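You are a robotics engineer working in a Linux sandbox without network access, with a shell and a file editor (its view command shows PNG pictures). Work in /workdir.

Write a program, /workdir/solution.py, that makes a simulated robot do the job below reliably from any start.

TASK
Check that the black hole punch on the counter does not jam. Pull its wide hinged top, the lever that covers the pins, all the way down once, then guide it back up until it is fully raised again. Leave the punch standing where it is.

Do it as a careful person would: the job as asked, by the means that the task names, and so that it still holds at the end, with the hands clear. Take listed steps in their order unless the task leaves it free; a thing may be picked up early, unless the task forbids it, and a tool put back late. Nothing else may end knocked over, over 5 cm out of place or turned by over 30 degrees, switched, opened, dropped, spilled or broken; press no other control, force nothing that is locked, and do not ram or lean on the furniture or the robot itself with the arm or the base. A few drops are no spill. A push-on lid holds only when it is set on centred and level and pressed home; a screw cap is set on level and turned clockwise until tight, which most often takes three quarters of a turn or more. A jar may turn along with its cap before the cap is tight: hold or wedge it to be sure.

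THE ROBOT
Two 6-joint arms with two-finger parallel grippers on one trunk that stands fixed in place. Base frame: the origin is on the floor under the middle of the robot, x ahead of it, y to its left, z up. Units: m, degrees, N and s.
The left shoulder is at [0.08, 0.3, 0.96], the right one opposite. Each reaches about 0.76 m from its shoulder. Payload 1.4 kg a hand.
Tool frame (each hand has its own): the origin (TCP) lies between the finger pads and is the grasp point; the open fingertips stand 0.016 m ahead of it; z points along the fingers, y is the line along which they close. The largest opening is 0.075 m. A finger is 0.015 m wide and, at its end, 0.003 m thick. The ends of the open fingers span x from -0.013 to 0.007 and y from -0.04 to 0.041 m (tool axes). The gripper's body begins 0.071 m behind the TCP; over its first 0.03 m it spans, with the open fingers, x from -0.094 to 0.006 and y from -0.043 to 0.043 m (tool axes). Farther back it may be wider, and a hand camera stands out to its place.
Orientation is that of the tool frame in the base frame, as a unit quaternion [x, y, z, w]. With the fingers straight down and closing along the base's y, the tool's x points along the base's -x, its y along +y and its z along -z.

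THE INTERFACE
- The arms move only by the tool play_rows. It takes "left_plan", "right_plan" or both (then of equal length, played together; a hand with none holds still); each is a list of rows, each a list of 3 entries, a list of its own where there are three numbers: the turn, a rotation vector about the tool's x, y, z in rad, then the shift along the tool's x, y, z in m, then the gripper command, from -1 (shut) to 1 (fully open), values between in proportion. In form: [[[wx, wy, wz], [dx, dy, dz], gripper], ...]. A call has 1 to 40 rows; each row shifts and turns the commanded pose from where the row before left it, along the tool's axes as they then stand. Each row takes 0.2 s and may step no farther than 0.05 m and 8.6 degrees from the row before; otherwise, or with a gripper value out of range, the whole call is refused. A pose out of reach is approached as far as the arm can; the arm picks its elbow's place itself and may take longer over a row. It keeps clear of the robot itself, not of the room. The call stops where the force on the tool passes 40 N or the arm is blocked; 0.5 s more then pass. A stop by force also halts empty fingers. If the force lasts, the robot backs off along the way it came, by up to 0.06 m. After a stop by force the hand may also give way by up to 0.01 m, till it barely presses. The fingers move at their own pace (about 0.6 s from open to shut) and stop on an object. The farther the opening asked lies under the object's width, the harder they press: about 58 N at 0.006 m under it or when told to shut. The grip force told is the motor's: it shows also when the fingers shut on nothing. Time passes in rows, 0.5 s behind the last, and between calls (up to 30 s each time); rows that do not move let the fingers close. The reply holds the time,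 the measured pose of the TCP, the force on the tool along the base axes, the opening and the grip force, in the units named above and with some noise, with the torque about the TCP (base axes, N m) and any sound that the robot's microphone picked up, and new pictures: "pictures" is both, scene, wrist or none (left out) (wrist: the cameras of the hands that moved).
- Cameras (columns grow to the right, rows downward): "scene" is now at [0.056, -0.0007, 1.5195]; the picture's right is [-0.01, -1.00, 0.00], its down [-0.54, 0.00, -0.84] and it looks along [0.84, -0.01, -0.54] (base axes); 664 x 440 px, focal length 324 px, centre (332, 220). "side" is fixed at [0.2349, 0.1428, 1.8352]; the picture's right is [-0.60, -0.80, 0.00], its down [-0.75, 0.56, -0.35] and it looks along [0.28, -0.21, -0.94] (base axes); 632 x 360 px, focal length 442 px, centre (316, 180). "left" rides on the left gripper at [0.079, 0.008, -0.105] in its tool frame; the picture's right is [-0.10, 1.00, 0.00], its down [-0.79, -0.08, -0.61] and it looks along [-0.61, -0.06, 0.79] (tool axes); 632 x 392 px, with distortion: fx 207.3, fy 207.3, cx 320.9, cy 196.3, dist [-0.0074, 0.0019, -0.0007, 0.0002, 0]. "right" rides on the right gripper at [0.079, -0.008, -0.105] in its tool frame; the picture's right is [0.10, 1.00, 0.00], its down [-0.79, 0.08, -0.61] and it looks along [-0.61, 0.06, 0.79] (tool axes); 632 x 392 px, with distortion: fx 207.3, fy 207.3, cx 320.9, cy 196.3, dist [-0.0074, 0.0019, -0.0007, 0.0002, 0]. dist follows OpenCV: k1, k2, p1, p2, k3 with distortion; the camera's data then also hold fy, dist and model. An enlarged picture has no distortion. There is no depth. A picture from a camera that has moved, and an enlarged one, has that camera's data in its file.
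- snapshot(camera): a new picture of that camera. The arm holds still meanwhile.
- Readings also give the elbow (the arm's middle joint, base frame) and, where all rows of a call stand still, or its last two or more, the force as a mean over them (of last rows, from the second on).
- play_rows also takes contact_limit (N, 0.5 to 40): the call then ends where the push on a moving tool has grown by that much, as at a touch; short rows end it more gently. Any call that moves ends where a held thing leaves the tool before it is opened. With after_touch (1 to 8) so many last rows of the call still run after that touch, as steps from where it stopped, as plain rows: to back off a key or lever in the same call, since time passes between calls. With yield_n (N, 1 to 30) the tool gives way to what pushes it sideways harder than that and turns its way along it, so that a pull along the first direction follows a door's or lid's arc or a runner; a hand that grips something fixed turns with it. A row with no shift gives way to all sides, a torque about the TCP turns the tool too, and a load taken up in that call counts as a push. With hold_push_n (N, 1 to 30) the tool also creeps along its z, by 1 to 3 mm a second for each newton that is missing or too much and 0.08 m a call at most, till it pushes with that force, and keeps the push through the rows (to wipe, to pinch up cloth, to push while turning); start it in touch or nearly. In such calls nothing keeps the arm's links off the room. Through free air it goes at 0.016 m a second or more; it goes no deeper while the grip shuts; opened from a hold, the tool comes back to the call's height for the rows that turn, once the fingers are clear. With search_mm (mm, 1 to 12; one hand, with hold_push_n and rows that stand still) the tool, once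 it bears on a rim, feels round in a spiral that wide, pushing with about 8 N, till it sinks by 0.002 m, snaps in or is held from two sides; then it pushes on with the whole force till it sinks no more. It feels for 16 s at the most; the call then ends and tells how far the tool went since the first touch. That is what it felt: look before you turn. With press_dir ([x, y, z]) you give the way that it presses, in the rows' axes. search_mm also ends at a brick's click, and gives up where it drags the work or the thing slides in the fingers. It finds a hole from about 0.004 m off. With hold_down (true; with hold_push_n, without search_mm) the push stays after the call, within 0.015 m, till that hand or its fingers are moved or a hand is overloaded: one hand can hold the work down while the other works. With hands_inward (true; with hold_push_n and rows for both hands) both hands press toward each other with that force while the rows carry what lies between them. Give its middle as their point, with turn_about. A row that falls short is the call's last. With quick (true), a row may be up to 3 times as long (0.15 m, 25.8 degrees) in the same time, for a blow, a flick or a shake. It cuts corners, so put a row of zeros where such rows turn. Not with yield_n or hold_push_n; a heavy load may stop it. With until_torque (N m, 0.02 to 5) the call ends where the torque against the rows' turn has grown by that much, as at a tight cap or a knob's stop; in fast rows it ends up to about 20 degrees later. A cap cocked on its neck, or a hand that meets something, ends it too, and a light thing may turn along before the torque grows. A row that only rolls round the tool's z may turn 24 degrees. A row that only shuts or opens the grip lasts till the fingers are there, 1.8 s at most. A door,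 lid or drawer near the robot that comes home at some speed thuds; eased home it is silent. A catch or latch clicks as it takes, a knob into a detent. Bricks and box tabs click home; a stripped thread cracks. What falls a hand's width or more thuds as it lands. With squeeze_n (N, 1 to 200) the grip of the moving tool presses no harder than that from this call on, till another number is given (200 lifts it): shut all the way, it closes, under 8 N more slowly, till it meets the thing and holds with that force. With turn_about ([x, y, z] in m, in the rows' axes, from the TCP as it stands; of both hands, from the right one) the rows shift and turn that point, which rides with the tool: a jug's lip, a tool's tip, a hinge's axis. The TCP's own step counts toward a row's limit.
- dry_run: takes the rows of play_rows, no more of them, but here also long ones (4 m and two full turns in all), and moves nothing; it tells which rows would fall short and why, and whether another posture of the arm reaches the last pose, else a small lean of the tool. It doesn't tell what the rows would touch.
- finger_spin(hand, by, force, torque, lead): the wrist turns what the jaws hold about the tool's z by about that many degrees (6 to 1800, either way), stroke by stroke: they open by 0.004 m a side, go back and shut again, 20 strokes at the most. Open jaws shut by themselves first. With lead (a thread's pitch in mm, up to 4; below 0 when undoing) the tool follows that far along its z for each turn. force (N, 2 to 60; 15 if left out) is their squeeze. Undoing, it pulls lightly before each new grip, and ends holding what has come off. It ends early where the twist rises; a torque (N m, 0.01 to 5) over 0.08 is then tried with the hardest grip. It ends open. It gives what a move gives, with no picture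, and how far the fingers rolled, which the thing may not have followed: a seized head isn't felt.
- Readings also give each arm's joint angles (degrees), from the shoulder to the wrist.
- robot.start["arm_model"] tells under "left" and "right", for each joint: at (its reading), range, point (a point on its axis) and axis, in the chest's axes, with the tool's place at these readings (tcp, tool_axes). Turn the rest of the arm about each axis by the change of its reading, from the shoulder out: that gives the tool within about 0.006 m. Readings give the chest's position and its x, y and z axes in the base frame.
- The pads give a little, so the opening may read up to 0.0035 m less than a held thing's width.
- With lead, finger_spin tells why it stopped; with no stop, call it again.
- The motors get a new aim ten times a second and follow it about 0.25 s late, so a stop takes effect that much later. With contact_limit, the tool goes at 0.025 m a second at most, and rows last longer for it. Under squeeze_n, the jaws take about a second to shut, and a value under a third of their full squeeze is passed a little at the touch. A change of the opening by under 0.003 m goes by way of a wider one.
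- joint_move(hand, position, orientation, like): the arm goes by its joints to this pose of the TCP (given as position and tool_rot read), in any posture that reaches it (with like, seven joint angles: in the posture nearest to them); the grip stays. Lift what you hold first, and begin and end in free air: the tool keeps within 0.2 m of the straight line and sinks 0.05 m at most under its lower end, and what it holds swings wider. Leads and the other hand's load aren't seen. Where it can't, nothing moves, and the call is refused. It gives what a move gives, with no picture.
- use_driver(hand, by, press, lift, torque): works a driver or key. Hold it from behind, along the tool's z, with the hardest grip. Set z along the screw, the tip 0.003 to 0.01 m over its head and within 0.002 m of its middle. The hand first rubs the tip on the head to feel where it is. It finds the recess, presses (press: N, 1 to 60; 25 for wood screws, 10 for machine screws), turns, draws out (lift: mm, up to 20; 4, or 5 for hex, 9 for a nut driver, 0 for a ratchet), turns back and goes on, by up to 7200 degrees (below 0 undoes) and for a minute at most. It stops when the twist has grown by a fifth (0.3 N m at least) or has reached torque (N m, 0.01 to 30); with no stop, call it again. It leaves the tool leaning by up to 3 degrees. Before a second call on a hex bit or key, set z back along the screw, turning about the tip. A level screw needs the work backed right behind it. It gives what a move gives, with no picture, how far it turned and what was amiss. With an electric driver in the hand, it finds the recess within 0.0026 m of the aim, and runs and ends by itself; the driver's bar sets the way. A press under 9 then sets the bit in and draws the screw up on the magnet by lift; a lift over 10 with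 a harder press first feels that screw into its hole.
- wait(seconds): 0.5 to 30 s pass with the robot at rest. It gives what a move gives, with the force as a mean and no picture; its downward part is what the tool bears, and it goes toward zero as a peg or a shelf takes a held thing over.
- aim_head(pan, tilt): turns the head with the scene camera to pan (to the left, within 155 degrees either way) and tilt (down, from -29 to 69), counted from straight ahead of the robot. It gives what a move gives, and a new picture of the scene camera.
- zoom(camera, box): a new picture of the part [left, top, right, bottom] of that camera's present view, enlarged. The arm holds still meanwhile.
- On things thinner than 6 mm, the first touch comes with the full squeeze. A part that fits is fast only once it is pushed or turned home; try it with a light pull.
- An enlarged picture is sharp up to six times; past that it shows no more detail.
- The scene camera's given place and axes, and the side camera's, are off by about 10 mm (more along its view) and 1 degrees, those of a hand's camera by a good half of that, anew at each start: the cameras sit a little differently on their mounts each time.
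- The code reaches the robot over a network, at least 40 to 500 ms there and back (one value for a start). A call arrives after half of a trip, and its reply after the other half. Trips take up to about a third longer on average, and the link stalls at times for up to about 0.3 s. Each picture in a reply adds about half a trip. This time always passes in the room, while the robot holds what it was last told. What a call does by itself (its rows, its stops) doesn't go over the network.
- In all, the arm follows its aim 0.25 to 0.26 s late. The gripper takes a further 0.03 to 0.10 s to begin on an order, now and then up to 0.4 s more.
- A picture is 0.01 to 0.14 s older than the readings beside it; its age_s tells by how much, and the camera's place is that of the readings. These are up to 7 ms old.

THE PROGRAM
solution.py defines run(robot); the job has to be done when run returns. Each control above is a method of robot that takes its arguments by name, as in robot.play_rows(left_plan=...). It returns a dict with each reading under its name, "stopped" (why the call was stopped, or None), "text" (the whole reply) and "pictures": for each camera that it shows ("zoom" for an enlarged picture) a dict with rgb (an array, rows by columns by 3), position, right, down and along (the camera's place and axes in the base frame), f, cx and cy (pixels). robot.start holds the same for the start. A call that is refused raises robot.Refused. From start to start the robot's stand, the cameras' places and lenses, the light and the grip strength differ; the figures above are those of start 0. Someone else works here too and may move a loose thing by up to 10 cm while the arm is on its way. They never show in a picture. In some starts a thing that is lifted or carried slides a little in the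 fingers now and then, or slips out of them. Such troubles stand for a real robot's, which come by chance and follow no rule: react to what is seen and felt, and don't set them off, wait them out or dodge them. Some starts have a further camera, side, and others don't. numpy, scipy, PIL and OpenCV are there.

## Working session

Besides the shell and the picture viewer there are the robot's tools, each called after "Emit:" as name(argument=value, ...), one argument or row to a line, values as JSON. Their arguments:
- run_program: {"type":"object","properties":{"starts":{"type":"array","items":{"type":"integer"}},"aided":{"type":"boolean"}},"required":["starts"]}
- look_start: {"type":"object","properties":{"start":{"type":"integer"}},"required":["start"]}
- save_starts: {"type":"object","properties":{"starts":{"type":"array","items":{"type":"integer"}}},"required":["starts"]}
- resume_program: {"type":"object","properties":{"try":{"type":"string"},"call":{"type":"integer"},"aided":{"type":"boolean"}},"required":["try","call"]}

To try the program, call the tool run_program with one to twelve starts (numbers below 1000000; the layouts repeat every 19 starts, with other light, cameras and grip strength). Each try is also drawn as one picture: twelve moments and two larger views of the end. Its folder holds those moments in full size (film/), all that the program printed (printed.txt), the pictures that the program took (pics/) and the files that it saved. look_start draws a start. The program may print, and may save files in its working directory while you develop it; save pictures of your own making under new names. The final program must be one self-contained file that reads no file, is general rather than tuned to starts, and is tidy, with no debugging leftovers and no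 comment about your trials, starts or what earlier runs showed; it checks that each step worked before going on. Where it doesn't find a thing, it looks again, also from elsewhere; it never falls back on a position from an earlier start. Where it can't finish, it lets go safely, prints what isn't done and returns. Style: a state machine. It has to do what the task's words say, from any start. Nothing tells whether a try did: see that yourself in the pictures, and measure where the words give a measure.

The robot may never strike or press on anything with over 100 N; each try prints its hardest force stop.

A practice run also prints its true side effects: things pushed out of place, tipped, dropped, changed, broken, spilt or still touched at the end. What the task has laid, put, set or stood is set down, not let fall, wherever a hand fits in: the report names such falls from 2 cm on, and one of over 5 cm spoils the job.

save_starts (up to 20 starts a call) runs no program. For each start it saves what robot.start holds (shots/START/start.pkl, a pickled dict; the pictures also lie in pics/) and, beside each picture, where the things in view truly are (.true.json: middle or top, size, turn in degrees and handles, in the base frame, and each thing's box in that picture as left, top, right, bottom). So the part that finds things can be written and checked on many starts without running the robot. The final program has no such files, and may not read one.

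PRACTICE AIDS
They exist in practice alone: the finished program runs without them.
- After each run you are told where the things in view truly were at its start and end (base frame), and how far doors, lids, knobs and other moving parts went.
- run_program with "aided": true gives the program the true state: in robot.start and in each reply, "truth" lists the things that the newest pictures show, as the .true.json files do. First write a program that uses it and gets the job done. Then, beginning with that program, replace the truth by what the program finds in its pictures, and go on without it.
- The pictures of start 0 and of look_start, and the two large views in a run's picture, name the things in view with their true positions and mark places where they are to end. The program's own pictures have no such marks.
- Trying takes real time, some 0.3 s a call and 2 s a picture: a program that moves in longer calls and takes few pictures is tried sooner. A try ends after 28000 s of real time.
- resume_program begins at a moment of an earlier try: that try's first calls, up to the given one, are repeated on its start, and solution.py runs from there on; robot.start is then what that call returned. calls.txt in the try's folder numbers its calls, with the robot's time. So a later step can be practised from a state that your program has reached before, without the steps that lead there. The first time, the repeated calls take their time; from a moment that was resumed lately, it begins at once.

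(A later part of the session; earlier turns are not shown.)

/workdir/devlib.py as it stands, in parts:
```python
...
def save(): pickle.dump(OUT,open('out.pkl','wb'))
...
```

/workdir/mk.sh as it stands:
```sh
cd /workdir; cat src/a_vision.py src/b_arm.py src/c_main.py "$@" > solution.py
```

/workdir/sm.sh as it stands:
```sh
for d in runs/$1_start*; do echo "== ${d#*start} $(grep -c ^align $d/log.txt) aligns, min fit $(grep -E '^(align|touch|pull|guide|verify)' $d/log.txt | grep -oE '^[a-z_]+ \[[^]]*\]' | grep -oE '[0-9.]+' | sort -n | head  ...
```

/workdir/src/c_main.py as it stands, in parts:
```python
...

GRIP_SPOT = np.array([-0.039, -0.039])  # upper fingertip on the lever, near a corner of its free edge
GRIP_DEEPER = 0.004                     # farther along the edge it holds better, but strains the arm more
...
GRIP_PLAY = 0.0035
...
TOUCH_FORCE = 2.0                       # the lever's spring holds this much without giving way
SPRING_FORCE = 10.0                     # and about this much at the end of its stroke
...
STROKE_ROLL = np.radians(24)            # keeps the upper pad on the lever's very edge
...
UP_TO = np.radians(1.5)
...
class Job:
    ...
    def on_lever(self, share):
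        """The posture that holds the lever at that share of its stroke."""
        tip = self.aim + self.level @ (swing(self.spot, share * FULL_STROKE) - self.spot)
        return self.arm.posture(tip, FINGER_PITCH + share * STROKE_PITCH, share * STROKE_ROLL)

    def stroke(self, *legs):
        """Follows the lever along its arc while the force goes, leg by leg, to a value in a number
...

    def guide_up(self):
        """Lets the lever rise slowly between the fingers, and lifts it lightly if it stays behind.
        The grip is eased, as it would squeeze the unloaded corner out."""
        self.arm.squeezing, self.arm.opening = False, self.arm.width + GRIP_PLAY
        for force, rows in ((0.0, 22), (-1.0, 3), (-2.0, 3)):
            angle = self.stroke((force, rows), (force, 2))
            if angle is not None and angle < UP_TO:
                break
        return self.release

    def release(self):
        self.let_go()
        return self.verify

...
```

Emit:
run_program(
  starts=[1,1008,1027,10,13,16,1020,1023],
  aided=true,
)

```text
start 1: the program ran to its end; ended at 54 s after 17 calls; force stops 0; side effects: none; picture: runs/028_start1/film.png
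truly, at the start (base frame, m): hole punch lever middle [0.72, 0.02, 0.968], turned to -0.0 degrees (shut 0.0, open 16.0); kitchen scale tare button middle [0.672, -0.275, 0.929], slid to -0.0 (shut 0.0, open 0.002); marker pen middle [0.698, 0.38, 0.919], turned -20.0 degrees; button middle [0.698, -0.5, 0.912], turned 0.0 degrees; kitchen scale middle [0.758, -0.22, 0.919], turned -90.0 degrees; hole punch middle [0.72, 0.03, 0.929], turned 0.0 degrees; wire handle middle [0.82, 0.228, 0.935], turned to 0.0 degrees (shut 0.0, open 155.0); clip jaw middle [0.834, 0.246, 0.935], turned to -0.0 degrees (shut 0.0, open 38.0)
truly, at the end (base frame, m): hole punch lever middle [0.727, 0.026, 0.968], turned to -0.0 degrees (shut 0.0, open 16.0); kitchen scale tare button middle [0.672, -0.275, 0.929], slid to -0.0 (shut 0.0, open 0.002); marker pen middle [0.698, 0.38, 0.919], turned -20.0 degrees; button middle [0.698, -0.5, 0.912], turned 0.0 degrees; kitchen scale middle [0.758, -0.22, 0.919], turned -90.0 degrees; hole punch middle [0.727, 0.037, 0.929], turned -1.0 degrees; wire handle middle [0.82, 0.228, 0.935], turned to 0.0 degrees (shut 0.0, open 155.0); clip jaw middle [0.834, 0.246, 0.935], turned to -0.0 degrees (shut 0.0, open 38.0)
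truly, parts that move: hole punch lever turns from 0 (shut) to 16 (open) degrees: -0 at the start, -0 to 16 on the way, -0 at the end; kitchen scale tare button slides from 0 (shut) to 2 (open) mm: -0 at the start, -0 to -0 on the way, -0 at the end; wire handle turns from 0 (shut) to 155 (open) degrees: 0 at the start, 0 to 0 on the way, 0 at the end; clip jaw turns from 0 (shut) to 38 (open) degrees: -0 at the start, -0 to -0 on the way, -0 at the end; wire handle turns from 0 (shut) to 155 (open) degrees: 0 at the start, 0 to 0 on the way, 0 at the end; wire handle turns from 0 (shut) to 155 (open) degrees: 0 at the start, 0 to 0 on the way, 0 at the end
The lever went all the way down and is fully raised again: the punch does not jam.

start 1008: the program ran to its end; ended at 50 s after 16 calls; force stops 0; side effects: none; picture: runs/028_start1008/film.png
truly, at the start (base frame, m): hole punch lever middle [0.72, 0.02, 0.968], turned to -0.0 degrees (shut 0.0, open 16.0); kitchen scale tare button middle [0.672, -0.275, 0.929], slid to -0.0 (shut 0.0, open 0.002); marker pen middle [0.698, 0.38, 0.919], turned -20.0 degrees; button middle [0.698, -0.5, 0.912], turned 0.0 degrees; kitchen scale middle [0.758, -0.22, 0.919], turned -90.0 degrees; hole punch middle [0.72, 0.03, 0.929], turned 0.0 degrees; wire handle middle [0.82, 0.228, 0.935], turned to 0.0 degrees (shut 0.0, open 155.0); clip jaw middle [0.834, 0.246, 0.935], turned to -0.0 degrees (shut 0.0, open 38.0)
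truly, at the end (base frame, m): hole punch lever middle [0.725, 0.025, 0.968], turned to -0.0 degrees (shut 0.0, open 16.0); kitchen scale tare button middle [0.672, -0.275, 0.929], slid to -0.0 (shut 0.0, open 0.002); marker pen middle [0.698, 0.38, 0.919], turned -20.0 degrees; button middle [0.698, -0.5, 0.912], turned 0.0 degrees; kitchen scale middle [0.758, -0.22, 0.919], turned -90.0 degrees; hole punch middle [0.725, 0.035, 0.929], turned -2.0 degrees; wire handle middle [0.82, 0.228, 0.935], turned to 0.0 degrees (shut 0.0, open 155.0); clip jaw middle [0.834, 0.246, 0.935], turned to -0.0 degrees (shut 0.0, open 38.0)
truly, parts that move: hole punch lever turns from 0 (shut) to 16 (open) degrees: -0 at the start, -0 to 16 on the way, -0 at the end; kitchen scale tare button slides from 0 (shut) to 2 (open) mm: -0 at the start, -0 to -0 on the way, -0 at the end; wire handle turns from 0 (shut) to 155 (open) degrees: 0 at the start, 0 to 0 on the way, 0 at the end; clip jaw turns from 0 (shut) to 38 (open) degrees: -0 at the start, -0 to -0 on the way, -0 at the end; wire handle turns from 0 (shut) to 155 (open) degrees: 0 at the start, 0 to 0 on the way, 0 at the end; wire handle turns from 0 (shut) to 155 (open) degrees: 0 at the start, 0 to 0 on the way, 0 at the end
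The lever went all the way down and is fully raised again: the punch does not jam.

start 1027: the program ran to its end; ended at 47 s after 15 calls; force stops 0; side effects: none; picture: runs/028_start1027/film.png
truly, at the start (base frame, m): hole punch lever middle [0.72, 0.02, 0.968], turned to -0.0 degrees (shut 0.0, open 16.0); kitchen scale tare button middle [0.672, -0.275, 0.929], slid to -0.0 (shut 0.0, open 0.002); marker pen middle [0.698, 0.38, 0.919], turned -20.0 degrees; button middle [0.698, -0.5, 0.912], turned 0.0 degrees; kitchen scale middle [0.758, -0.22, 0.919], turned -90.0 degrees; hole punch middle [0.72, 0.03, 0.929], turned 0.0 degrees; wire handle middle [0.82, 0.228, 0.935], turned to 0.0 degrees (shut 0.0, open 155.0); clip jaw middle [0.834, 0.246, 0.935], turned to -0.0 degrees (shut 0.0, open 38.0)
truly, at the end (base frame, m): hole punch lever middle [0.722, 0.022, 0.968], turned to -0.0 degrees (shut 0.0, open 16.0); kitchen scale tare button middle [0.672, -0.275, 0.929], slid to -0.0 (shut 0.0, open 0.002); marker pen middle [0.698, 0.38, 0.919], turned -20.0 degrees; button middle [0.698, -0.5, 0.912], turned 0.0 degrees; kitchen scale middle [0.758, -0.22, 0.919], turned -90.0 degrees; hole punch middle [0.722, 0.032, 0.929], turned -1.0 degrees; wire handle middle [0.82, 0.228, 0.935], turned to 0.0 degrees (shut 0.0, open 155.0); clip jaw middle [0.834, 0.246, 0.935], turned to -0.0 degrees (shut 0.0, open 38.0)
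truly, parts that move: hole punch lever turns from 0 (shut) to 16 (open) degrees: -0 at the start, -0 to 16 on the way, -0 at the end; kitchen scale tare button slides from 0 (shut) to 2 (open) mm: -0 at the start, -0 to -0 on the way, -0 at the end; wire handle turns from 0 (shut) to 155 (open) degrees: 0 at the start, 0 to 0 on the way, 0 at the end; clip jaw turns from 0 (shut) to 38 (open) degrees: -0 at the start, -0 to -0 on the way, -0 at the end; wire handle turns from 0 (shut) to 155 (open) degrees: 0 at the start, 0 to 0 on the way, 0 at the end; wire handle turns from 0 (shut) to 155 (open) degrees: 0 at the start, 0 to 0 on the way, 0 at the end
The lever went all the way down and is fully raised again: the punch does not jam.

start 10: the program ran to its end; ended at 47 s after 15 calls; force stops 0; side effects: none; picture: runs/028_start10/film.png
truly, at the start (base frame, m): hole punch lever middle [0.72, 0.02, 0.968], turned to -0.0 degrees (shut 0.0, open 16.0); kitchen scale tare button middle [0.672, -0.275, 0.929], slid to -0.0 (shut 0.0, open 0.002); marker pen middle [0.698, 0.38, 0.919], turned -20.0 degrees; button middle [0.698, -0.5, 0.912], turned 0.0 degrees; kitchen scale middle [0.758, -0.22, 0.919], turned -90.0 degrees; hole punch middle [0.72, 0.03, 0.929], turned 0.0 degrees; wire handle middle [0.82, 0.228, 0.935], turned to 0.0 degrees (shut 0.0, open 155.0); clip jaw middle [0.834, 0.246, 0.935], turned to -0.0 degrees (shut 0.0, open 38.0)
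truly, at the end (base frame, m): hole punch lever middle [0.723, 0.022, 0.968], turned to -0.0 degrees (shut 0.0, open 16.0); kitchen scale tare button middle [0.672, -0.275, 0.929], slid to -0.0 (shut 0.0, open 0.002); marker pen middle [0.698, 0.38, 0.919], turned -20.0 degrees; button middle [0.698, -0.5, 0.912], turned 0.0 degrees; kitchen scale middle [0.758, -0.22, 0.919], turned -90.0 degrees; hole punch middle [0.723, 0.033, 0.929], turned -1.0 degrees; wire handle middle [0.82, 0.228, 0.935], turned to 0.0 degrees (shut 0.0, open 155.0); clip jaw middle [0.834, 0.246, 0.935], turned to -0.0 degrees (shut 0.0, open 38.0)
truly, parts that move: hole punch lever turns from 0 (shut) to 16 (open) degrees: -0 at the start, -0 to 15.4 on the way, -0 at the end; kitchen scale tare button slides from 0 (shut) to 2 (open) mm: -0 at the start, -0 to -0 on the way, -0 at the end; wire handle turns from 0 (shut) to 155 (open) degrees: 0 at the start, 0 to 0 on the way, 0 at the end; clip jaw turns from 0 (shut) to 38 (open) degrees: -0 at the start, -0 to -0 on the way, -0 at the end; wire handle turns from 0 (shut) to 155 (open) degrees: 0 at the start, 0 to 0 on the way, 0 at the end; wire handle turns from 0 (shut) to 155 (open) degrees: 0 at the start, 0 to 0 on the way, 0 at the end
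The lever went all the way down and is fully raised again: the punch does not jam.

start 13: the program ran to its end; ended at 52 s after 15 calls; force stops 0; side effects: none; picture: runs/028_start13/film.png
truly, at the start (base frame, m): hole punch lever middle [0.72, 0.02, 0.968], turned to -0.0 degrees (shut 0.0, open 16.0); marker pen middle [0.698, 0.38, 0.919], turned -20.0 degrees; button middle [0.698, -0.5, 0.912], turned 0.0 degrees; kitchen scale middle [0.758, -0.22, 0.919], turned -90.0 degrees; hole punch middle [0.72, 0.03, 0.929], turned 0.0 degrees; wire handle middle [0.82, 0.228, 0.935], turned to 0.0 degrees (shut 0.0, open 155.0); clip jaw middle [0.834, 0.246, 0.935], turned to -0.0 degrees (shut 0.0, open 38.0)
truly, at the end (base frame, m): hole punch lever middle [0.727, 0.026, 0.968], turned to -0.0 degrees (shut 0.0, open 16.0); kitchen scale tare button middle [0.672, -0.275, 0.929], slid to -0.0 (shut 0.0, open 0.002); marker pen middle [0.698, 0.38, 0.919], turned -20.0 degrees; button middle [0.698, -0.5, 0.912], turned 0.0 degrees; kitchen scale middle [0.758, -0.22, 0.919], turned -90.0 degrees; hole punch middle [0.727, 0.037, 0.929], turned -1.0 degrees; wire handle middle [0.82, 0.228, 0.935], turned to 0.0 degrees (shut 0.0, open 155.0); clip jaw middle [0.834, 0.246, 0.935], turned to -0.0 degrees (shut 0.0, open 38.0)
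truly, parts that move: hole punch lever turns from 0 (shut) to 16 (open) degrees: -0 at the start, -0 to 15.4 on the way, -0 at the end; wire handle turns from 0 (shut) to 155 (open) degrees: 0 at the start, 0 to 0 on the way, 0 at the end; clip jaw turns from 0 (shut) to 38 (open) degrees: -0 at the start, -0 to -0 on the way, -0 at the end; wire handle turns from 0 (shut) to 155 (open) degrees: 0 at the start, 0 to 0 on the way, 0 at the end; wire handle turns from 0 (shut) to 155 (open) degrees: 0 at the start, 0 to 0 on the way, 0 at the end; kitchen scale tare button slides from 0 (shut) to 2 (open) mm: -0 at the start, -0 to -0 on the way, -0 at the end
The lever went all the way down and is fully raised again: the punch does not jam.

start 16: the program ran to its end; ended at 52 s after 15 calls; force stops 0; side effects: none; picture: runs/028_start16/film.png
truly, at the start (base frame, m): hole punch lever middle [0.72, 0.02, 0.968], turned to -0.0 degrees (shut 0.0, open 16.0); kitchen scale tare button middle [0.672, -0.275, 0.929], slid to -0.0 (shut 0.0, open 0.002); marker pen middle [0.698, 0.38, 0.919], turned -20.0 degrees; button middle [0.698, -0.5, 0.912], turned 0.0 degrees; kitchen scale middle [0.758, -0.22, 0.919], turned -90.0 degrees; hole punch middle [0.72, 0.03, 0.929], turned 0.0 degrees; clip jaw middle [0.834, 0.246, 0.935], turned to -0.0 degrees (shut 0.0, open 38.0)
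truly, at the end (base frame, m): hole punch lever middle [0.726, 0.027, 0.968], turned to -0.0 degrees (shut 0.0, open 16.0); kitchen scale tare button middle [0.672, -0.275, 0.929], slid to -0.0 (shut 0.0, open 0.002); marker pen middle [0.698, 0.38, 0.919], turned -20.0 degrees; button middle [0.698, -0.5, 0.912], turned 0.0 degrees; kitchen scale middle [0.758, -0.22, 0.919], turned -90.0 degrees; hole punch middle [0.726, 0.037, 0.929], turned -1.0 degrees; wire handle middle [0.82, 0.228, 0.935], turned to 0.0 degrees (shut 0.0, open 155.0); clip jaw middle [0.834, 0.246, 0.935], turned to -0.0 degrees (shut 0.0, open 38.0)
truly, parts that move: hole punch lever turns from 0 (shut) to 16 (open) degrees: -0 at the start, -0 to 15.8 on the way, -0 at the end; kitchen scale tare button slides from 0 (shut) to 2 (open) mm: -0 at the start, -0 to -0 on the way, -0 at the end; clip jaw turns from 0 (shut) to 38 (open) degrees: -0 at the start, -0 to -0 on the way, -0 at the end; wire handle turns from 0 (shut) to 155 (open) degrees: 0 at the start, 0 to 0 on the way, 0 at the end; wire handle turns from 0 (shut) to 155 (open) degrees: 0 at the start, 0 to 0 on the way, 0 at the end; wire handle turns from 0 (shut) to 155 (open) degrees: 0 at the start, 0 to 0 on the way, 0 at the end
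The lever went all the way down and is fully raised again: the punch does not jam.

start 1020: the program ran to its end; ended at 47 s after 14 calls; force stops 0; side effects: none; picture: runs/028_start1020/film.png
truly, at the start (base frame, m): hole punch lever middle [0.72, 0.02, 0.968], turned to -0.0 degrees (shut 0.0, open 16.0); kitchen scale tare button middle [0.672, -0.275, 0.929], slid to -0.0 (shut 0.0, open 0.002); marker pen middle [0.698, 0.38, 0.919], turned -20.0 degrees; button middle [0.698, -0.5, 0.912], turned 0.0 degrees; kitchen scale middle [0.758, -0.22, 0.919], turned -90.0 degrees; hole punch middle [0.72, 0.03, 0.929], turned 0.0 degrees; wire handle middle [0.82, 0.228, 0.935], turned to 0.0 degrees (shut 0.0, open 155.0); clip jaw middle [0.834, 0.246, 0.935], turned to -0.0 degrees (shut 0.0, open 38.0)
truly, at the end (base frame, m): hole punch lever middle [0.725, 0.026, 0.968], turned to -0.0 degrees (shut 0.0, open 16.0); kitchen scale tare button middle [0.672, -0.275, 0.929], slid to -0.0 (shut 0.0, open 0.002); marker pen middle [0.698, 0.38, 0.919], turned -20.0 degrees; button middle [0.698, -0.5, 0.912], turned 0.0 degrees; kitchen scale middle [0.758, -0.22, 0.919], turned -90.0 degrees; hole punch middle [0.725, 0.036, 0.929], turned -2.0 degrees; wire handle middle [0.82, 0.228, 0.935], turned to 0.0 degrees (shut 0.0, open 155.0); clip jaw middle [0.834, 0.246, 0.935], turned to -0.0 degrees (shut 0.0, open 38.0)
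truly, parts that move: hole punch lever turns from 0 (shut) to 16 (open) degrees: -0 at the start, -0 to 15.6 on the way, -0 at the end; kitchen scale tare button slides from 0 (shut) to 2 (open) mm: -0 at the start, -0 to -0 on the way, -0 at the end; wire handle turns from 0 (shut) to 155 (open) degrees: 0 at the start, 0 to 0 on the way, 0 at the end; clip jaw turns from 0 (shut) to 38 (open) degrees: -0 at the start, -0 to -0 on the way, -0 at the end; wire handle turns from 0 (shut) to 155 (open) degrees: 0 at the start, 0 to 0 on the way, 0 at the end; wire handle turns from 0 (shut) to 155 (open) degrees: 0 at the start, 0 to 0 on the way, 0 at the end
The lever went all the way down and is fully raised again: the punch does not jam.

start 1023: the program ran to its end; ended at 47 s after 15 calls; force stops 0; side effects: none; picture: runs/028_start1023/film.png
truly, at the start (base frame, m): hole punch lever middle [0.72, 0.02, 0.968], turned to -0.0 degrees (shut 0.0, open 16.0); kitchen scale tare button middle [0.672, -0.275, 0.929], slid to -0.0 (shut 0.0, open 0.002); marker pen middle [0.698, 0.38, 0.919], turned -20.0 degrees; button middle [0.698, -0.5, 0.912], turned 0.0 degrees; kitchen scale middle [0.758, -0.22, 0.919], turned -90.0 degrees; hole punch middle [0.72, 0.03, 0.929], turned 0.0 degrees; wire handle middle [0.82, 0.228, 0.935], turned to 0.0 degrees (shut 0.0, open 155.0); clip jaw middle [0.834, 0.246, 0.935], turned to -0.0 degrees (shut 0.0, open 38.0)
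truly, at the end (base frame, m): hole punch lever middle [0.725, 0.024, 0.968], turned to -0.0 degrees (shut 0.0, open 16.0); kitchen scale tare button middle [0.672, -0.275, 0.929], slid to -0.0 (shut 0.0, open 0.002); marker pen middle [0.698, 0.38, 0.919], turned -20.0 degrees; button middle [0.698, -0.5, 0.912], turned 0.0 degrees; kitchen scale middle [0.758, -0.22, 0.919], turned -90.0 degrees; hole punch middle [0.725, 0.034, 0.929], turned -1.0 degrees; wire handle middle [0.82, 0.228, 0.935], turned to 0.0 degrees (shut 0.0, open 155.0); clip jaw middle [0.834, 0.246, 0.935], turned to -0.0 degrees (shut 0.0, open 38.0)
truly, parts that move: hole punch lever turns from 0 (shut) to 16 (open) degrees: -0 at the start, -0 to 14.9 on the way, -0 at the end; kitchen scale tare button slides from 0 (shut) to 2 (open) mm: -0 at the start, -0 to -0 on the way, -0 at the end; wire handle turns from 0 (shut) to 155 (open) degrees: 0 at the start, 0 to 0 on the way, 0 at the end; clip jaw turns from 0 (shut) to 38 (open) degrees: -0 at the start, -0 to -0 on the way, -0 at the end; wire handle turns from 0 (shut) to 155 (open) degrees: 0 at the start, 0 to 0 on the way, 0 at the end; wire handle turns from 0 (shut) to 155 (open) degrees: 0 at the start, 0 to 0 on the way, 0 at the end
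The lever went all the way down and is fully raised again: the punch does not jam.
```

```bash
cd /workdir && bash sm.sh 028
```

```text
== 1 3 aligns, min fit 0.93, zoom 1.0
x -35.0 touch [-3.4 0.7 3.3] seen 1.4 0.9  tilt [-0.4 -4.7 -0.3] dz 20  touch [-1.3 -2.4 3.7] seen 1.2 1.1  tilt [0. -4.8 0.2] dz 20  grip w 0.0202 pull seen 16.6 16.0 F12.3 Fm 13.0 pos 107 w 0.0216 THUD slip [-1.1 -4.2]  guide_up seen 0.1 -0.0  w 0.0256 slip [-2.6 -10.6] 
== 10 3 aligns, min fit 0.92, zoom 1.0
x -39.0 touch [-0.2 2.5 4.3] seen -0.2 0.1  tilt [-0.7 3.5 -1. ] dz -17  grip w 0.0173 pull seen 16.1 15.4 F10.0 Fm 11.3 pos 84 w 0.0202 THUD slip [0.7 -0.2]  guide_up seen -0.2 -0.0  w 0.0243 slip [1.7 -4.7] 
== 1008 2 aligns, min fit 0.96, zoom 1.0
x -35.0 touch [-5.2 -0.4 4.6] seen 0.1 -0.0  tilt [0.8 -4.1 0.3] dz 20  touch [2.5 0.3 4.8] seen -0.1 0.0  tilt [1.3 -3.9 0.7] dz 20  grip w 0.0229 pull seen 16.5 16.0 F11.4 Fm 11.7 pos 101 w 0.0244 THUD slip [2.1 -3.1]  guide_up seen -0.1 -0.0  w 0.0275 slip [1.9 -7.5] 
== 1020 2 aligns, min fit 0.72, zoom 1.0
x -38.5 touch [0.7 0. 4.1] seen -0.1 0.0  tilt [0.9 2.2 -3.1] dz -17  grip w 0.0172 pull seen 15.1 15.6 F10.3 Fm 13.9 pos 85 w 0.0196 THUD slip [-0.7 -1.7]  guide_up seen -0.3 -0.0  w 0.0226 slip [-3.8 -11.8] 
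== 1023 3 aligns, min fit 0.94, zoom 1.0
x -38.1 touch [1.8 1.8 2.4] seen 0.6 0.9  tilt [-1.9 3.8 1.7] dz -13  grip w 0.018 pull seen 14.9 14.9 F10.1 Fm 11.3 pos 85 w 0.0206 THUD slip [2.2 -2. ]  guide_up seen -0.3 -0.0  w 0.0231 slip [2.9 -13. ] 
== 1027 3 aligns, min fit 0.94, zoom 1.0
x -35.0 touch [-1.7 1.4 3.9] seen 0.0 -0.0  tilt [0.6 -3.7 0.7] dz 21  grip w 0.0215 pull seen 16.7 16.0 F11.8 Fm 10.5 pos 104 w 0.0215 THUD slip [-1.1 3.6]  guide_up seen -0.6 -0.0  w 0.0248 slip [1.5 5.7] 
== 13 3 aligns, min fit 0.96, zoom 1.0
x -38.8 touch [2. -0.4 4.1] seen -0.2 -0.0  tilt [0.4 2.5 -2.5] dz -17  grip w 0.0179 pull seen 16.0 15.4 F10.2 Fm 14.2 pos 86 w 0.0194 THUD slip [0.7 -3.8]  guide_up seen -0.3 -0.0  w 0.0224 slip [-2.6 -12.2] 
== 16 3 aligns, min fit 0.92, zoom 0.99
x -38.6 touch [-0.1 -0.4 3.5] seen -0.1 -0.0  tilt [-1.7 4. 2.1] dz -12  grip w 0.017 pull seen 16.3 15.8 F10.3 Fm 11.7 pos 85 w 0.0187 THUD slip [-0. -3.7]  guide_up seen -0.2 -0.0  w 0.0225 slip [-2.1 -11.6] 
```

```bash
cd /workdir && cat > show2.py <<'E'
import sys,pickle,numpy as np,cv2,glob
from PIL import Image
run,tag=sys.argv[1:3];k=int(sys.argv[3]) if len(sys.argv)>3 else -1
ims=[]
for d in sorted(glob.glob(f'runs/{run}_start*')):
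    o=[r for t,r in pickle.load(open(d+'/out.pkl','rb')) if t==tag]
    if not o: continue
    a=list(o[k]['pictures'].values())[0]['rgb']; im=(255*(a/255.)**0.6).astype(np.uint8)[70:260,220:440]
    im=cv2.resize(im,None,fx=1.5,fy=1.5,interpolation=cv2.INTER_CUBIC)
    cv2.putText(im,d.split('start')[1],(5,20),0,0.7,(255,255,0),2); ims.append(im)
while len(ims)%4: ims.append(ims[0]*0)
Image.fromarray(np.vstack([np.hstack(ims[i:i+4]) for i in range(0,len(ims),4)])).save('my/z.png')
E
python show2.py 028 guide_up
```

```text
(no output)
```

View /workdir/my/z.png

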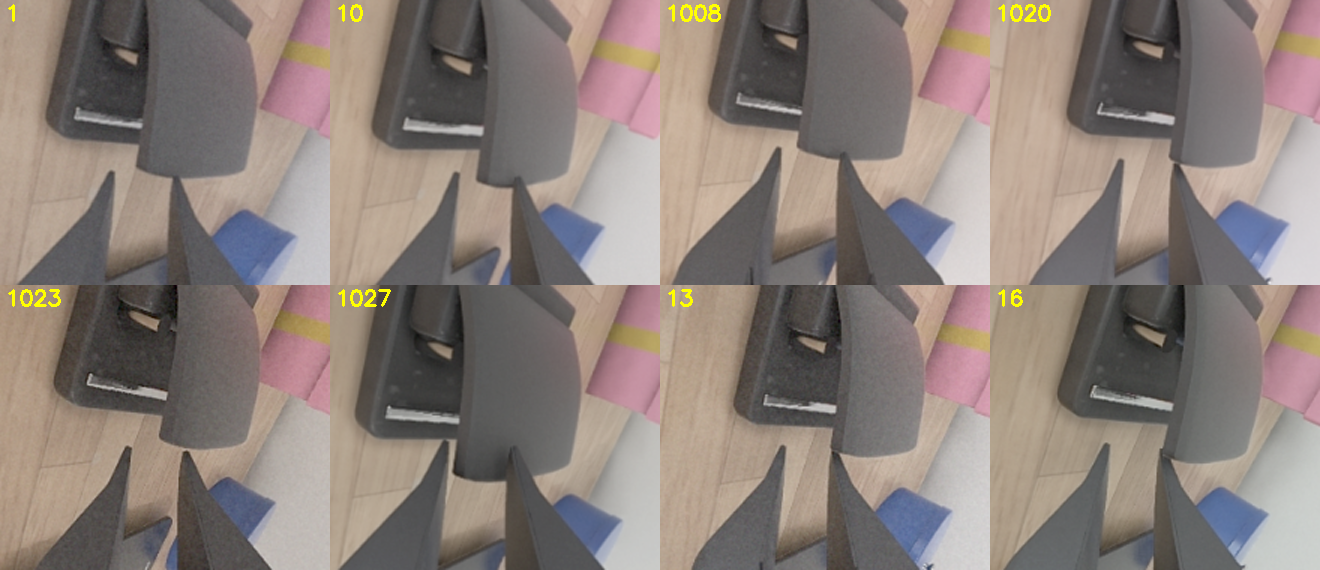

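```bash
cd /workdir && python - <<'E'
p='src/c_main.py';s=open(p).read()
old=s[s.index("    def guide_up(self):"):s.index("    def release(self):")]
new='''    def guide_up(self):
        """Lets the lever rise slowly between the fingers, and lifts it lightly if it stays behind.
        Half way the grip is eased, as it would squeeze the unloaded corner out."""
        self.stroke(((TOUCH_FORCE + SPRING_FORCE) / 2, 10))
        self.arm.squeezing, self.arm.opening = False, self.arm.width + GRIP_PLAY
        for force, rows in ((0.0, 14), (-1.0, 3), (-2.0, 3)):
            angle = self.stroke((force, rows), (force, 2))
            if angle is not None and angle < UP_TO:
                break
        return self.release

'''
s=s.replace(old,new)
s=s.replace("share * STROKE_ROLL)","max(2 * share - 1, 0) * STROKE_ROLL)")
open(p,'w').write(s)
E
bash mk.sh devlog.py; python -c "import ast;ast.parse(open('solution.py').read())"
```

```text
(no output)
```

Emit:
run_program(
  starts=[1,1008,10,13,16,1020,1023],
  aided=true,
)

```text
start 1: the program ran to its end; ended at 55 s after 18 calls; force stops 0; side effects: none; picture: runs/029_start1/film.png
truly, at the start (base frame, m): hole punch lever middle [0.72, 0.02, 0.968], turned to -0.0 degrees (shut 0.0, open 16.0); kitchen scale tare button middle [0.672, -0.275, 0.929], slid to -0.0 (shut 0.0, open 0.002); marker pen middle [0.698, 0.38, 0.919], turned -20.0 degrees; button middle [0.698, -0.5, 0.912], turned 0.0 degrees; kitchen scale middle [0.758, -0.22, 0.919], turned -90.0 degrees; hole punch middle [0.72, 0.03, 0.929], turned 0.0 degrees; wire handle middle [0.82, 0.228, 0.935], turned to 0.0 degrees (shut 0.0, open 155.0); clip jaw middle [0.834, 0.246, 0.935], turned to -0.0 degrees (shut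 0.0, open 38.0)
truly, at the end (base frame, m): hole punch lever middle [0.724, 0.024, 0.968], turned to -0.0 degrees (shut 0.0, open 16.0); kitchen scale tare button middle [0.672, -0.275, 0.929], slid to -0.0 (shut 0.0, open 0.002); marker pen middle [0.698, 0.38, 0.919], turned -20.0 degrees; button middle [0.698, -0.5, 0.912], turned 0.0 degrees; kitchen scale middle [0.758, -0.22, 0.919], turned -90.0 degrees; hole punch middle [0.724, 0.034, 0.929], turned -2.0 degrees; wire handle middle [0.82, 0.228, 0.935], turned to 0.0 degrees (shut 0.0, open 155.0); clip jaw middle [0.834, 0.246, 0.935], turned to -0.0 degrees (shut 0.0, open 38.0)
truly, parts that move: hole punch lever turns from 0 (shut) to 16 (open) degrees: -0 at the start, -0 to 16 on the way, -0 at the end; kitchen scale tare button slides from 0 (shut) to 2 (open) mm: -0 at the start, -0 to -0 on the way, -0 at the end; wire handle turns from 0 (shut) to 155 (open) degrees: 0 at the start, 0 to 0 on the way, 0 at the end; clip jaw turns from 0 (shut) to 38 (open) degrees: -0 at the start, -0 to -0 on the way, -0 at the end; wire handle turns from 0 (shut) to 155 (open) degrees: 0 at the start, 0 to 0 on the way, 0 at the end; wire handle turns from 0 (shut) to 155 (open) degrees: 0 at the start, 0 to 0 on the way, 0 at the end
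The lever went all the way down and is fully raised again: the punch does not jam.

start 1008: the program ran to its end; ended at 49 s after 16 calls; force stops 0; side effects: none; picture: runs/029_start1008/film.png
truly, at the start (base frame, m): hole punch lever middle [0.72, 0.02, 0.968], turned to -0.0 degrees (shut 0.0, open 16.0); kitchen scale tare button middle [0.672, -0.275, 0.929], slid to -0.0 (shut 0.0, open 0.002); marker pen middle [0.698, 0.38, 0.919], turned -20.0 degrees; button middle [0.698, -0.5, 0.912], turned 0.0 degrees; kitchen scale middle [0.758, -0.22, 0.919], turned -90.0 degrees; hole punch middle [0.72, 0.03, 0.929], turned 0.0 degrees; wire handle middle [0.82, 0.228, 0.935], turned to 0.0 degrees (shut 0.0, open 155.0); clip jaw middle [0.834, 0.246, 0.935], turned to -0.0 degrees (shut 0.0, open 38.0)
truly, at the end (base frame, m): hole punch lever middle [0.725, 0.02, 0.968], turned to -0.0 degrees (shut 0.0, open 16.0); kitchen scale tare button middle [0.672, -0.275, 0.929], slid to -0.0 (shut 0.0, open 0.002); marker pen middle [0.698, 0.38, 0.919], turned -20.0 degrees; button middle [0.698, -0.5, 0.912], turned 0.0 degrees; kitchen scale middle [0.758, -0.22, 0.919], turned -90.0 degrees; hole punch middle [0.725, 0.03, 0.929], turned 0.0 degrees; wire handle middle [0.82, 0.228, 0.935], turned to 0.0 degrees (shut 0.0, open 155.0); clip jaw middle [0.834, 0.246, 0.935], turned to -0.0 degrees (shut 0.0, open 38.0)
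truly, parts that move: hole punch lever turns from 0 (shut) to 16 (open) degrees: -0 at the start, -0 to 16 on the way, -0 at the end; kitchen scale tare button slides from 0 (shut) to 2 (open) mm: -0 at the start, -0 to -0 on the way, -0 at the end; wire handle turns from 0 (shut) to 155 (open) degrees: 0 at the start, 0 to 0 on the way, 0 at the end; clip jaw turns from 0 (shut) to 38 (open) degrees: -0 at the start, -0 to -0 on the way, -0 at the end; wire handle turns from 0 (shut) to 155 (open) degrees: 0 at the start, 0 to 0 on the way, 0 at the end; wire handle turns from 0 (shut) to 155 (open) degrees: 0 at the start, 0 to 0 on the way, 0 at the end
The lever went all the way down and is fully raised again: the punch does not jam.

start 10: the program ran to its end; ended at 47 s after 16 calls; force stops 0; side effects: none; picture: runs/029_start10/film.png
truly, at the start (base frame, m): hole punch lever middle [0.72, 0.02, 0.968], turned to -0.0 degrees (shut 0.0, open 16.0); kitchen scale tare button middle [0.672, -0.275, 0.929], slid to -0.0 (shut 0.0, open 0.002); marker pen middle [0.698, 0.38, 0.919], turned -20.0 degrees; button middle [0.698, -0.5, 0.912], turned 0.0 degrees; kitchen scale middle [0.758, -0.22, 0.919], turned -90.0 degrees; hole punch middle [0.72, 0.03, 0.929], turned 0.0 degrees; wire handle middle [0.82, 0.228, 0.935], turned to 0.0 degrees (shut 0.0, open 155.0); clip jaw middle [0.834, 0.246, 0.935], turned to -0.0 degrees (shut 0.0, open 38.0)
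truly, at the end (base frame, m): hole punch lever middle [0.723, 0.022, 0.968], turned to -0.0 degrees (shut 0.0, open 16.0); kitchen scale tare button middle [0.672, -0.275, 0.929], slid to -0.0 (shut 0.0, open 0.002); marker pen middle [0.698, 0.38, 0.919], turned -20.0 degrees; button middle [0.698, -0.5, 0.912], turned 0.0 degrees; kitchen scale middle [0.758, -0.22, 0.919], turned -90.0 degrees; hole punch middle [0.723, 0.032, 0.929], turned -1.0 degrees; wire handle middle [0.82, 0.228, 0.935], turned to 0.0 degrees (shut 0.0, open 155.0); clip jaw middle [0.834, 0.246, 0.935], turned to -0.0 degrees (shut 0.0, open 38.0)
truly, parts that move: hole punch lever turns from 0 (shut) to 16 (open) degrees: -0 at the start, -0 to 15.7 on the way, -0 at the end; kitchen scale tare button slides from 0 (shut) to 2 (open) mm: -0 at the start, -0 to -0 on the way, -0 at the end; wire handle turns from 0 (shut) to 155 (open) degrees: 0 at the start, 0 to 0 on the way, 0 at the end; clip jaw turns from 0 (shut) to 38 (open) degrees: -0 at the start, -0 to -0 on the way, -0 at the end; wire handle turns from 0 (shut) to 155 (open) degrees: 0 at the start, 0 to 0 on the way, 0 at the end; wire handle turns from 0 (shut) to 155 (open) degrees: 0 at the start, 0 to 0 on the way, 0 at the end
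The lever went all the way down and is fully raised again: the punch does not jam.

start 13: the program ran to its end; ended at 105 s after 34 calls; force stops 0; side effects: none; picture: runs/029_start13/film.png
truly, at the start (base frame, m): hole punch lever middle [0.72, 0.02, 0.968], turned to -0.0 degrees (shut 0.0, open 16.0); marker pen middle [0.698, 0.38, 0.919], turned -20.0 degrees; button middle [0.698, -0.5, 0.912], turned 0.0 degrees; kitchen scale middle [0.758, -0.22, 0.919], turned -90.0 degrees; hole punch middle [0.72, 0.03, 0.929], turned 0.0 degrees; wire handle middle [0.82, 0.228, 0.935], turned to 0.0 degrees (shut 0.0, open 155.0); clip jaw middle [0.834, 0.246, 0.935], turned to -0.0 degrees (shut 0.0, open 38.0)
truly, at the end (base frame, m): hole punch lever middle [0.727, 0.027, 0.968], turned to -0.0 degrees (shut 0.0, open 16.0); kitchen scale tare button middle [0.672, -0.275, 0.929], slid to -0.0 (shut 0.0, open 0.002); marker pen middle [0.698, 0.38, 0.919], turned -20.0 degrees; button middle [0.698, -0.5, 0.912], turned 0.0 degrees; kitchen scale middle [0.758, -0.22, 0.919], turned -90.0 degrees; hole punch middle [0.727, 0.037, 0.929], turned -2.0 degrees; wire handle middle [0.82, 0.228, 0.935], turned to 0.0 degrees (shut 0.0, open 155.0); clip jaw middle [0.834, 0.246, 0.935], turned to -0.0 degrees (shut 0.0, open 38.0)
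truly, parts that move: hole punch lever turns from 0 (shut) to 16 (open) degrees: -0 at the start, -0 to 14.3 on the way, -0 at the end; wire handle turns from 0 (shut) to 155 (open) degrees: 0 at the start, 0 to 0 on the way, 0 at the end; clip jaw turns from 0 (shut) to 38 (open) degrees: -0 at the start, -0 to -0 on the way, -0 at the end; wire handle turns from 0 (shut) to 155 (open) degrees: 0 at the start, 0 to 0 on the way, 0 at the end; wire handle turns from 0 (shut) to 155 (open) degrees: 0 at the start, 0 to 0 on the way, 0 at the end; kitchen scale tare button slides from 0 (shut) to 2 (open) mm: -0 at the start, -0 to -0 on the way, -0 at the end
The lever went all the way down and is fully raised again: the punch does not jam.

start 16: the program ran to its end; ended at 52 s after 16 calls; force stops 0; side effects: none; picture: runs/029_start16/film.png
truly, at the start (base frame, m): hole punch lever middle [0.72, 0.02, 0.968], turned to -0.0 degrees (shut 0.0, open 16.0); kitchen scale tare button middle [0.672, -0.275, 0.929], slid to -0.0 (shut 0.0, open 0.002); marker pen middle [0.698, 0.38, 0.919], turned -20.0 degrees; button middle [0.698, -0.5, 0.912], turned 0.0 degrees; kitchen scale middle [0.758, -0.22, 0.919], turned -90.0 degrees; hole punch middle [0.72, 0.03, 0.929], turned 0.0 degrees; clip jaw middle [0.834, 0.246, 0.935], turned to -0.0 degrees (shut 0.0, open 38.0)
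truly, at the end (base frame, m): hole punch lever middle [0.723, 0.022, 0.968], turned to -0.0 degrees (shut 0.0, open 16.0); kitchen scale tare button middle [0.672, -0.275, 0.929], slid to -0.0 (shut 0.0, open 0.002); marker pen middle [0.698, 0.38, 0.919], turned -20.0 degrees; button middle [0.698, -0.5, 0.912], turned 0.0 degrees; kitchen scale middle [0.758, -0.22, 0.919], turned -90.0 degrees; hole punch middle [0.723, 0.032, 0.929], turned 0.0 degrees; wire handle middle [0.82, 0.228, 0.935], turned to 0.0 degrees (shut 0.0, open 155.0); clip jaw middle [0.834, 0.246, 0.935], turned to -0.0 degrees (shut 0.0, open 38.0)
truly, parts that move: hole punch lever turns from 0 (shut) to 16 (open) degrees: -0 at the start, -0 to 15 on the way, -0 at the end; kitchen scale tare button slides from 0 (shut) to 2 (open) mm: -0 at the start, -0 to -0 on the way, -0 at the end; clip jaw turns from 0 (shut) to 38 (open) degrees: -0 at the start, -0 to -0 on the way, -0 at the end; wire handle turns from 0 (shut) to 155 (open) degrees: 0 at the start, 0 to 0 on the way, 0 at the end; wire handle turns from 0 (shut) to 155 (open) degrees: 0 at the start, 0 to 0 on the way, 0 at the end; wire handle turns from 0 (shut) to 155 (open) degrees: 0 at the start, 0 to 0 on the way, 0 at the end
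The lever went all the way down and is fully raised again: the punch does not jam.

start 1020: the program ran to its end; ended at 48 s after 16 calls; force stops 0; side effects: none; picture: runs/029_start1020/film.png
truly, at the start (base frame, m): hole punch lever middle [0.72, 0.02, 0.968], turned to -0.0 degrees (shut 0.0, open 16.0); kitchen scale tare button middle [0.672, -0.275, 0.929], slid to -0.0 (shut 0.0, open 0.002); marker pen middle [0.698, 0.38, 0.919], turned -20.0 degrees; button middle [0.698, -0.5, 0.912], turned 0.0 degrees; kitchen scale middle [0.758, -0.22, 0.919], turned -90.0 degrees; hole punch middle [0.72, 0.03, 0.929], turned 0.0 degrees; wire handle middle [0.82, 0.228, 0.935], turned to 0.0 degrees (shut 0.0, open 155.0); clip jaw middle [0.834, 0.246, 0.935], turned to -0.0 degrees (shut 0.0, open 38.0)
truly, at the end (base frame, m): hole punch lever middle [0.727, 0.025, 0.968], turned to -0.0 degrees (shut 0.0, open 16.0); kitchen scale tare button middle [0.672, -0.275, 0.929], slid to -0.0 (shut 0.0, open 0.002); marker pen middle [0.698, 0.38, 0.919], turned -20.0 degrees; button middle [0.698, -0.5, 0.912], turned 0.0 degrees; kitchen scale middle [0.758, -0.22, 0.919], turned -90.0 degrees; hole punch middle [0.727, 0.036, 0.929], turned -2.0 degrees; wire handle middle [0.82, 0.228, 0.935], turned to 0.0 degrees (shut 0.0, open 155.0); clip jaw middle [0.834, 0.246, 0.935], turned to -0.0 degrees (shut 0.0, open 38.0)
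truly, parts that move: hole punch lever turns from 0 (shut) to 16 (open) degrees: -0 at the start, -0 to 14.4 on the way, -0 at the end; kitchen scale tare button slides from 0 (shut) to 2 (open) mm: -0 at the start, -0 to -0 on the way, -0 at the end; wire handle turns from 0 (shut) to 155 (open) degrees: 0 at the start, 0 to 0 on the way, 0 at the end; clip jaw turns from 0 (shut) to 38 (open) degrees: -0 at the start, -0 to -0 on the way, -0 at the end; wire handle turns from 0 (shut) to 155 (open) degrees: 0 at the start, 0 to 0 on the way, 0 at the end; wire handle turns from 0 (shut) to 155 (open) degrees: 0 at the start, 0 to 0 on the way, 0 at the end
The lever went all the way down and is fully raised again: the punch does not jam.

start 1023: the program ran to its end; ended at 48 s after 16 calls; force stops 0; side effects: none; picture: runs/029_start1023/film.png
truly, at the start (base frame, m): hole punch lever middle [0.72, 0.02, 0.968], turned to -0.0 degrees (shut 0.0, open 16.0); kitchen scale tare button middle [0.672, -0.275, 0.929], slid to -0.0 (shut 0.0, open 0.002); marker pen middle [0.698, 0.38, 0.919], turned -20.0 degrees; button middle [0.698, -0.5, 0.912], turned 0.0 degrees; kitchen scale middle [0.758, -0.22, 0.919], turned -90.0 degrees; hole punch middle [0.72, 0.03, 0.929], turned 0.0 degrees; wire handle middle [0.82, 0.228, 0.935], turned to 0.0 degrees (shut 0.0, open 155.0); clip jaw middle [0.834, 0.246, 0.935], turned to -0.0 degrees (shut 0.0, open 38.0)
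truly, at the end (base frame, m): hole punch lever middle [0.724, 0.023, 0.968], turned to -0.0 degrees (shut 0.0, open 16.0); kitchen scale tare button middle [0.672, -0.275, 0.929], slid to -0.0 (shut 0.0, open 0.002); marker pen middle [0.698, 0.38, 0.919], turned -20.0 degrees; button middle [0.698, -0.5, 0.912], turned 0.0 degrees; kitchen scale middle [0.758, -0.22, 0.919], turned -90.0 degrees; hole punch middle [0.724, 0.033, 0.929], turned -1.0 degrees; wire handle middle [0.82, 0.228, 0.935], turned to 0.0 degrees (shut 0.0, open 155.0); clip jaw middle [0.834, 0.246, 0.935], turned to -0.0 degrees (shut 0.0, open 38.0)
truly, parts that move: hole punch lever turns from 0 (shut) to 16 (open) degrees: -0 at the start, -0 to 14.7 on the way, -0 at the end; kitchen scale tare button slides from 0 (shut) to 2 (open) mm: -0 at the start, -0 to -0 on the way, -0 at the end; wire handle turns from 0 (shut) to 155 (open) degrees: 0 at the start, 0 to 0 on the way, 0 at the end; clip jaw turns from 0 (shut) to 38 (open) degrees: -0 at the start, -0 to -0 on the way, -0 at the end; wire handle turns from 0 (shut) to 155 (open) degrees: 0 at the start, 0 to 0 on the way, 0 at the end; wire handle turns from 0 (shut) to 155 (open) degrees: 0 at the start, 0 to 0 on the way, 0 at the end
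The lever went all the way down and is fully raised again: the punch does not jam.
```

```bash
cd /workdir && bash sm.sh 029; python show2.py 029 guide_up
```

```text
== 1 3 aligns, min fit 0.91, zoom 1.0
x -35.0 touch [-2.8 1.3 4.4] seen 0.5 -0.0  tilt [-0.5 -4.7 -0.2] dz 20  touch [-0.8 -1.4 3.8] seen 0.9 0.7  tilt [-0. -4.8 0.1] dz 20  grip w 0.0198 pull seen 16.1 16.0 F12.5 Fm 12.6 pos 108 w 0.0212 THUD slip [-2.3 -1.9]  guide_up seen 6.1 5.6 F6.0 Fm 14.9 pos 59 w 0.0184 slip [-3.1 -1.8]  guide_up seen 0.0 -0.0  w 0.0223 slip [-2.8 -6.1] 
== 10 3 aligns, min fit 0.93, zoom 1.0
x -39.0 touch [-1.5 1.2 4.6] seen -0.3 -0.0  tilt [-0.7 3.5 -1. ] dz -17  grip w 0.017 pull seen 16.3 15.7 F10.1 Fm 10.3 pos 84 w 0.0202 THUD slip [0.8 -0.5]  guide_up seen 6.8 6.9 F6.0 Fm 6.6 pos 54 w 0.0179 slip [-0.7 2.1]  guide_up seen -0.2 -0.0  w 0.0218 slip [-1.4 -3.9] 
== 1008 3 aligns, min fit 0.94, zoom 0.99
x -35.0 touch [-2.2 1.4 4.3] seen 0.6 0.5  tilt [0.8 -4.1 0.3] dz 20  grip w 0.0209 pull seen 15.6 16.0 F11.8 Fm 14.7 pos 103 w 0.0206 THUD slip [-4. 5.5]  guide_up seen 8.0 7.6 F6.0 Fm 9.6 pos 56 w 0.0177 slip [-6. 8.3]  guide_up seen 0.9 -0.0  w 0.0209 slip [-4.4 4.4] 
== 1020 4 aligns, min fit 0.77, zoom 1.0
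x -38.6 touch [-0.6 -2.1 4. ] seen -0.1 -0.0  tilt [1. 2.2 -3.2] dz -17  grip w 0.0178 pull seen 13.3 14.4 F10.1 Fm 12.4 pos 86 w 0.0188 THUD slip [-0.6 -4.6]  !! guide_up Stopped stopped in row 9 (right hand): the held thing left the tool; the commanded pose 
== 1023 3 aligns, min fit 0.93, zoom 1.0
x -38.2 touch [0.1 0.2 3.7] seen -0.3 -0.0  tilt [-1.9 3.7 1.7] dz -13  grip w 0.0184 pull seen 14.7 14.7 F10.2 Fm 12.4 pos 87 w 0.0218 THUD slip [3. -1.5]  guide_up seen 6.2 6.4 F6.0 Fm 6.0 pos 57 w 0.0189 slip [2.9 1.4]  guide_up seen -0.2 -0.0  w 0.0224 slip [2. -3.8] 
== 13 6 aligns, min fit 0.9, zoom 1.0 zoom 0.99
x -38.8 touch [1.7 -2.2 4.2] seen -0.2 -0.0  tilt [0.5 2.5 -2.5] dz -17  grip w 0.0179 !! pull Stopped stopped in row 7 (right hand): the held thing left the tool; the commanded pose  >> try_again >> start_over x -39.0 touch [1.5 -2.6 4.2] seen -0.2 -0.0  tilt [-0.7 2.5 -2.5] dz -17  touch [2.5 -1.2 4.6] seen -0.3 0.0  tilt [-0.7 2.5 -2.4] dz -17  grip w 0.0184 pull seen 15.4 14.3 F9.9 Fm 11.9 pos 86 w 0.019 THUD slip [0.8 -5.1]  guide_up seen 4.6 4.7 F6.0 Fm 6.2 pos 59 w 0.0166 slip [-0.4 -1.6]  guide_up seen -0.1 -0.0  w 0.0206 slip [-2.9 -5.6] 
== 16 3 aligns, min fit 0.95, zoom 1.0
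x -38.5 touch [0.6 -0.7 2.5] seen 0.7 0.8  tilt [-1.7 4. 2. ] dz -12  grip w 0.016 pull seen 15.8 15.0 F10.5 Fm 12.2 pos 87 w 0.0177 THUD slip [-1.3 -4.7]  guide_up seen 6.4 6.5 F6.0 Fm 10.5 pos 55 w 0.0165 slip [-1. -2.1]  guide_up seen 0.0 -0.0  w 0.0195 slip [0.2 -6.8] 
```

View /workdir/my/z.png

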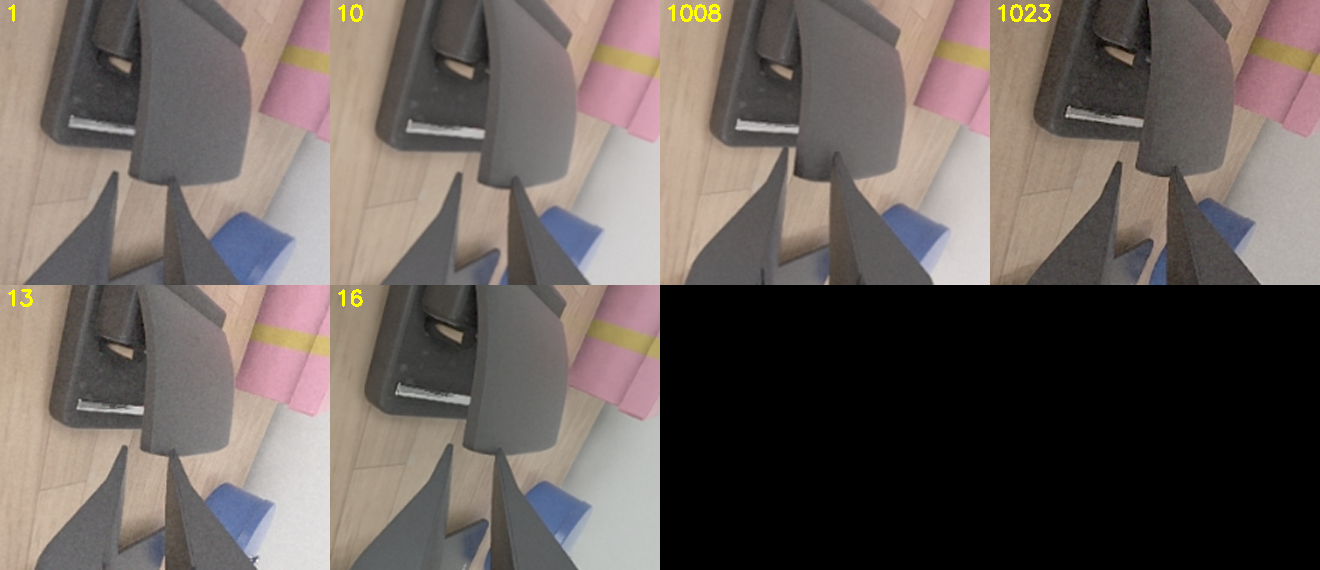

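```bash
cd /workdir && sed -i 's/GRIP_SPOT = np.array(\[-0.039, -0.039\])/GRIP_SPOT = np.array([-0.039, -0.034])/' src/c_main.py && bash mk.sh devlog.py; grep -n "^GRIP_SPOT" solution.py
```

```text
390:GRIP_SPOT = np.array([-0.039, -0.034])  # upper fingertip on the lever, near a corner of its free edge
```

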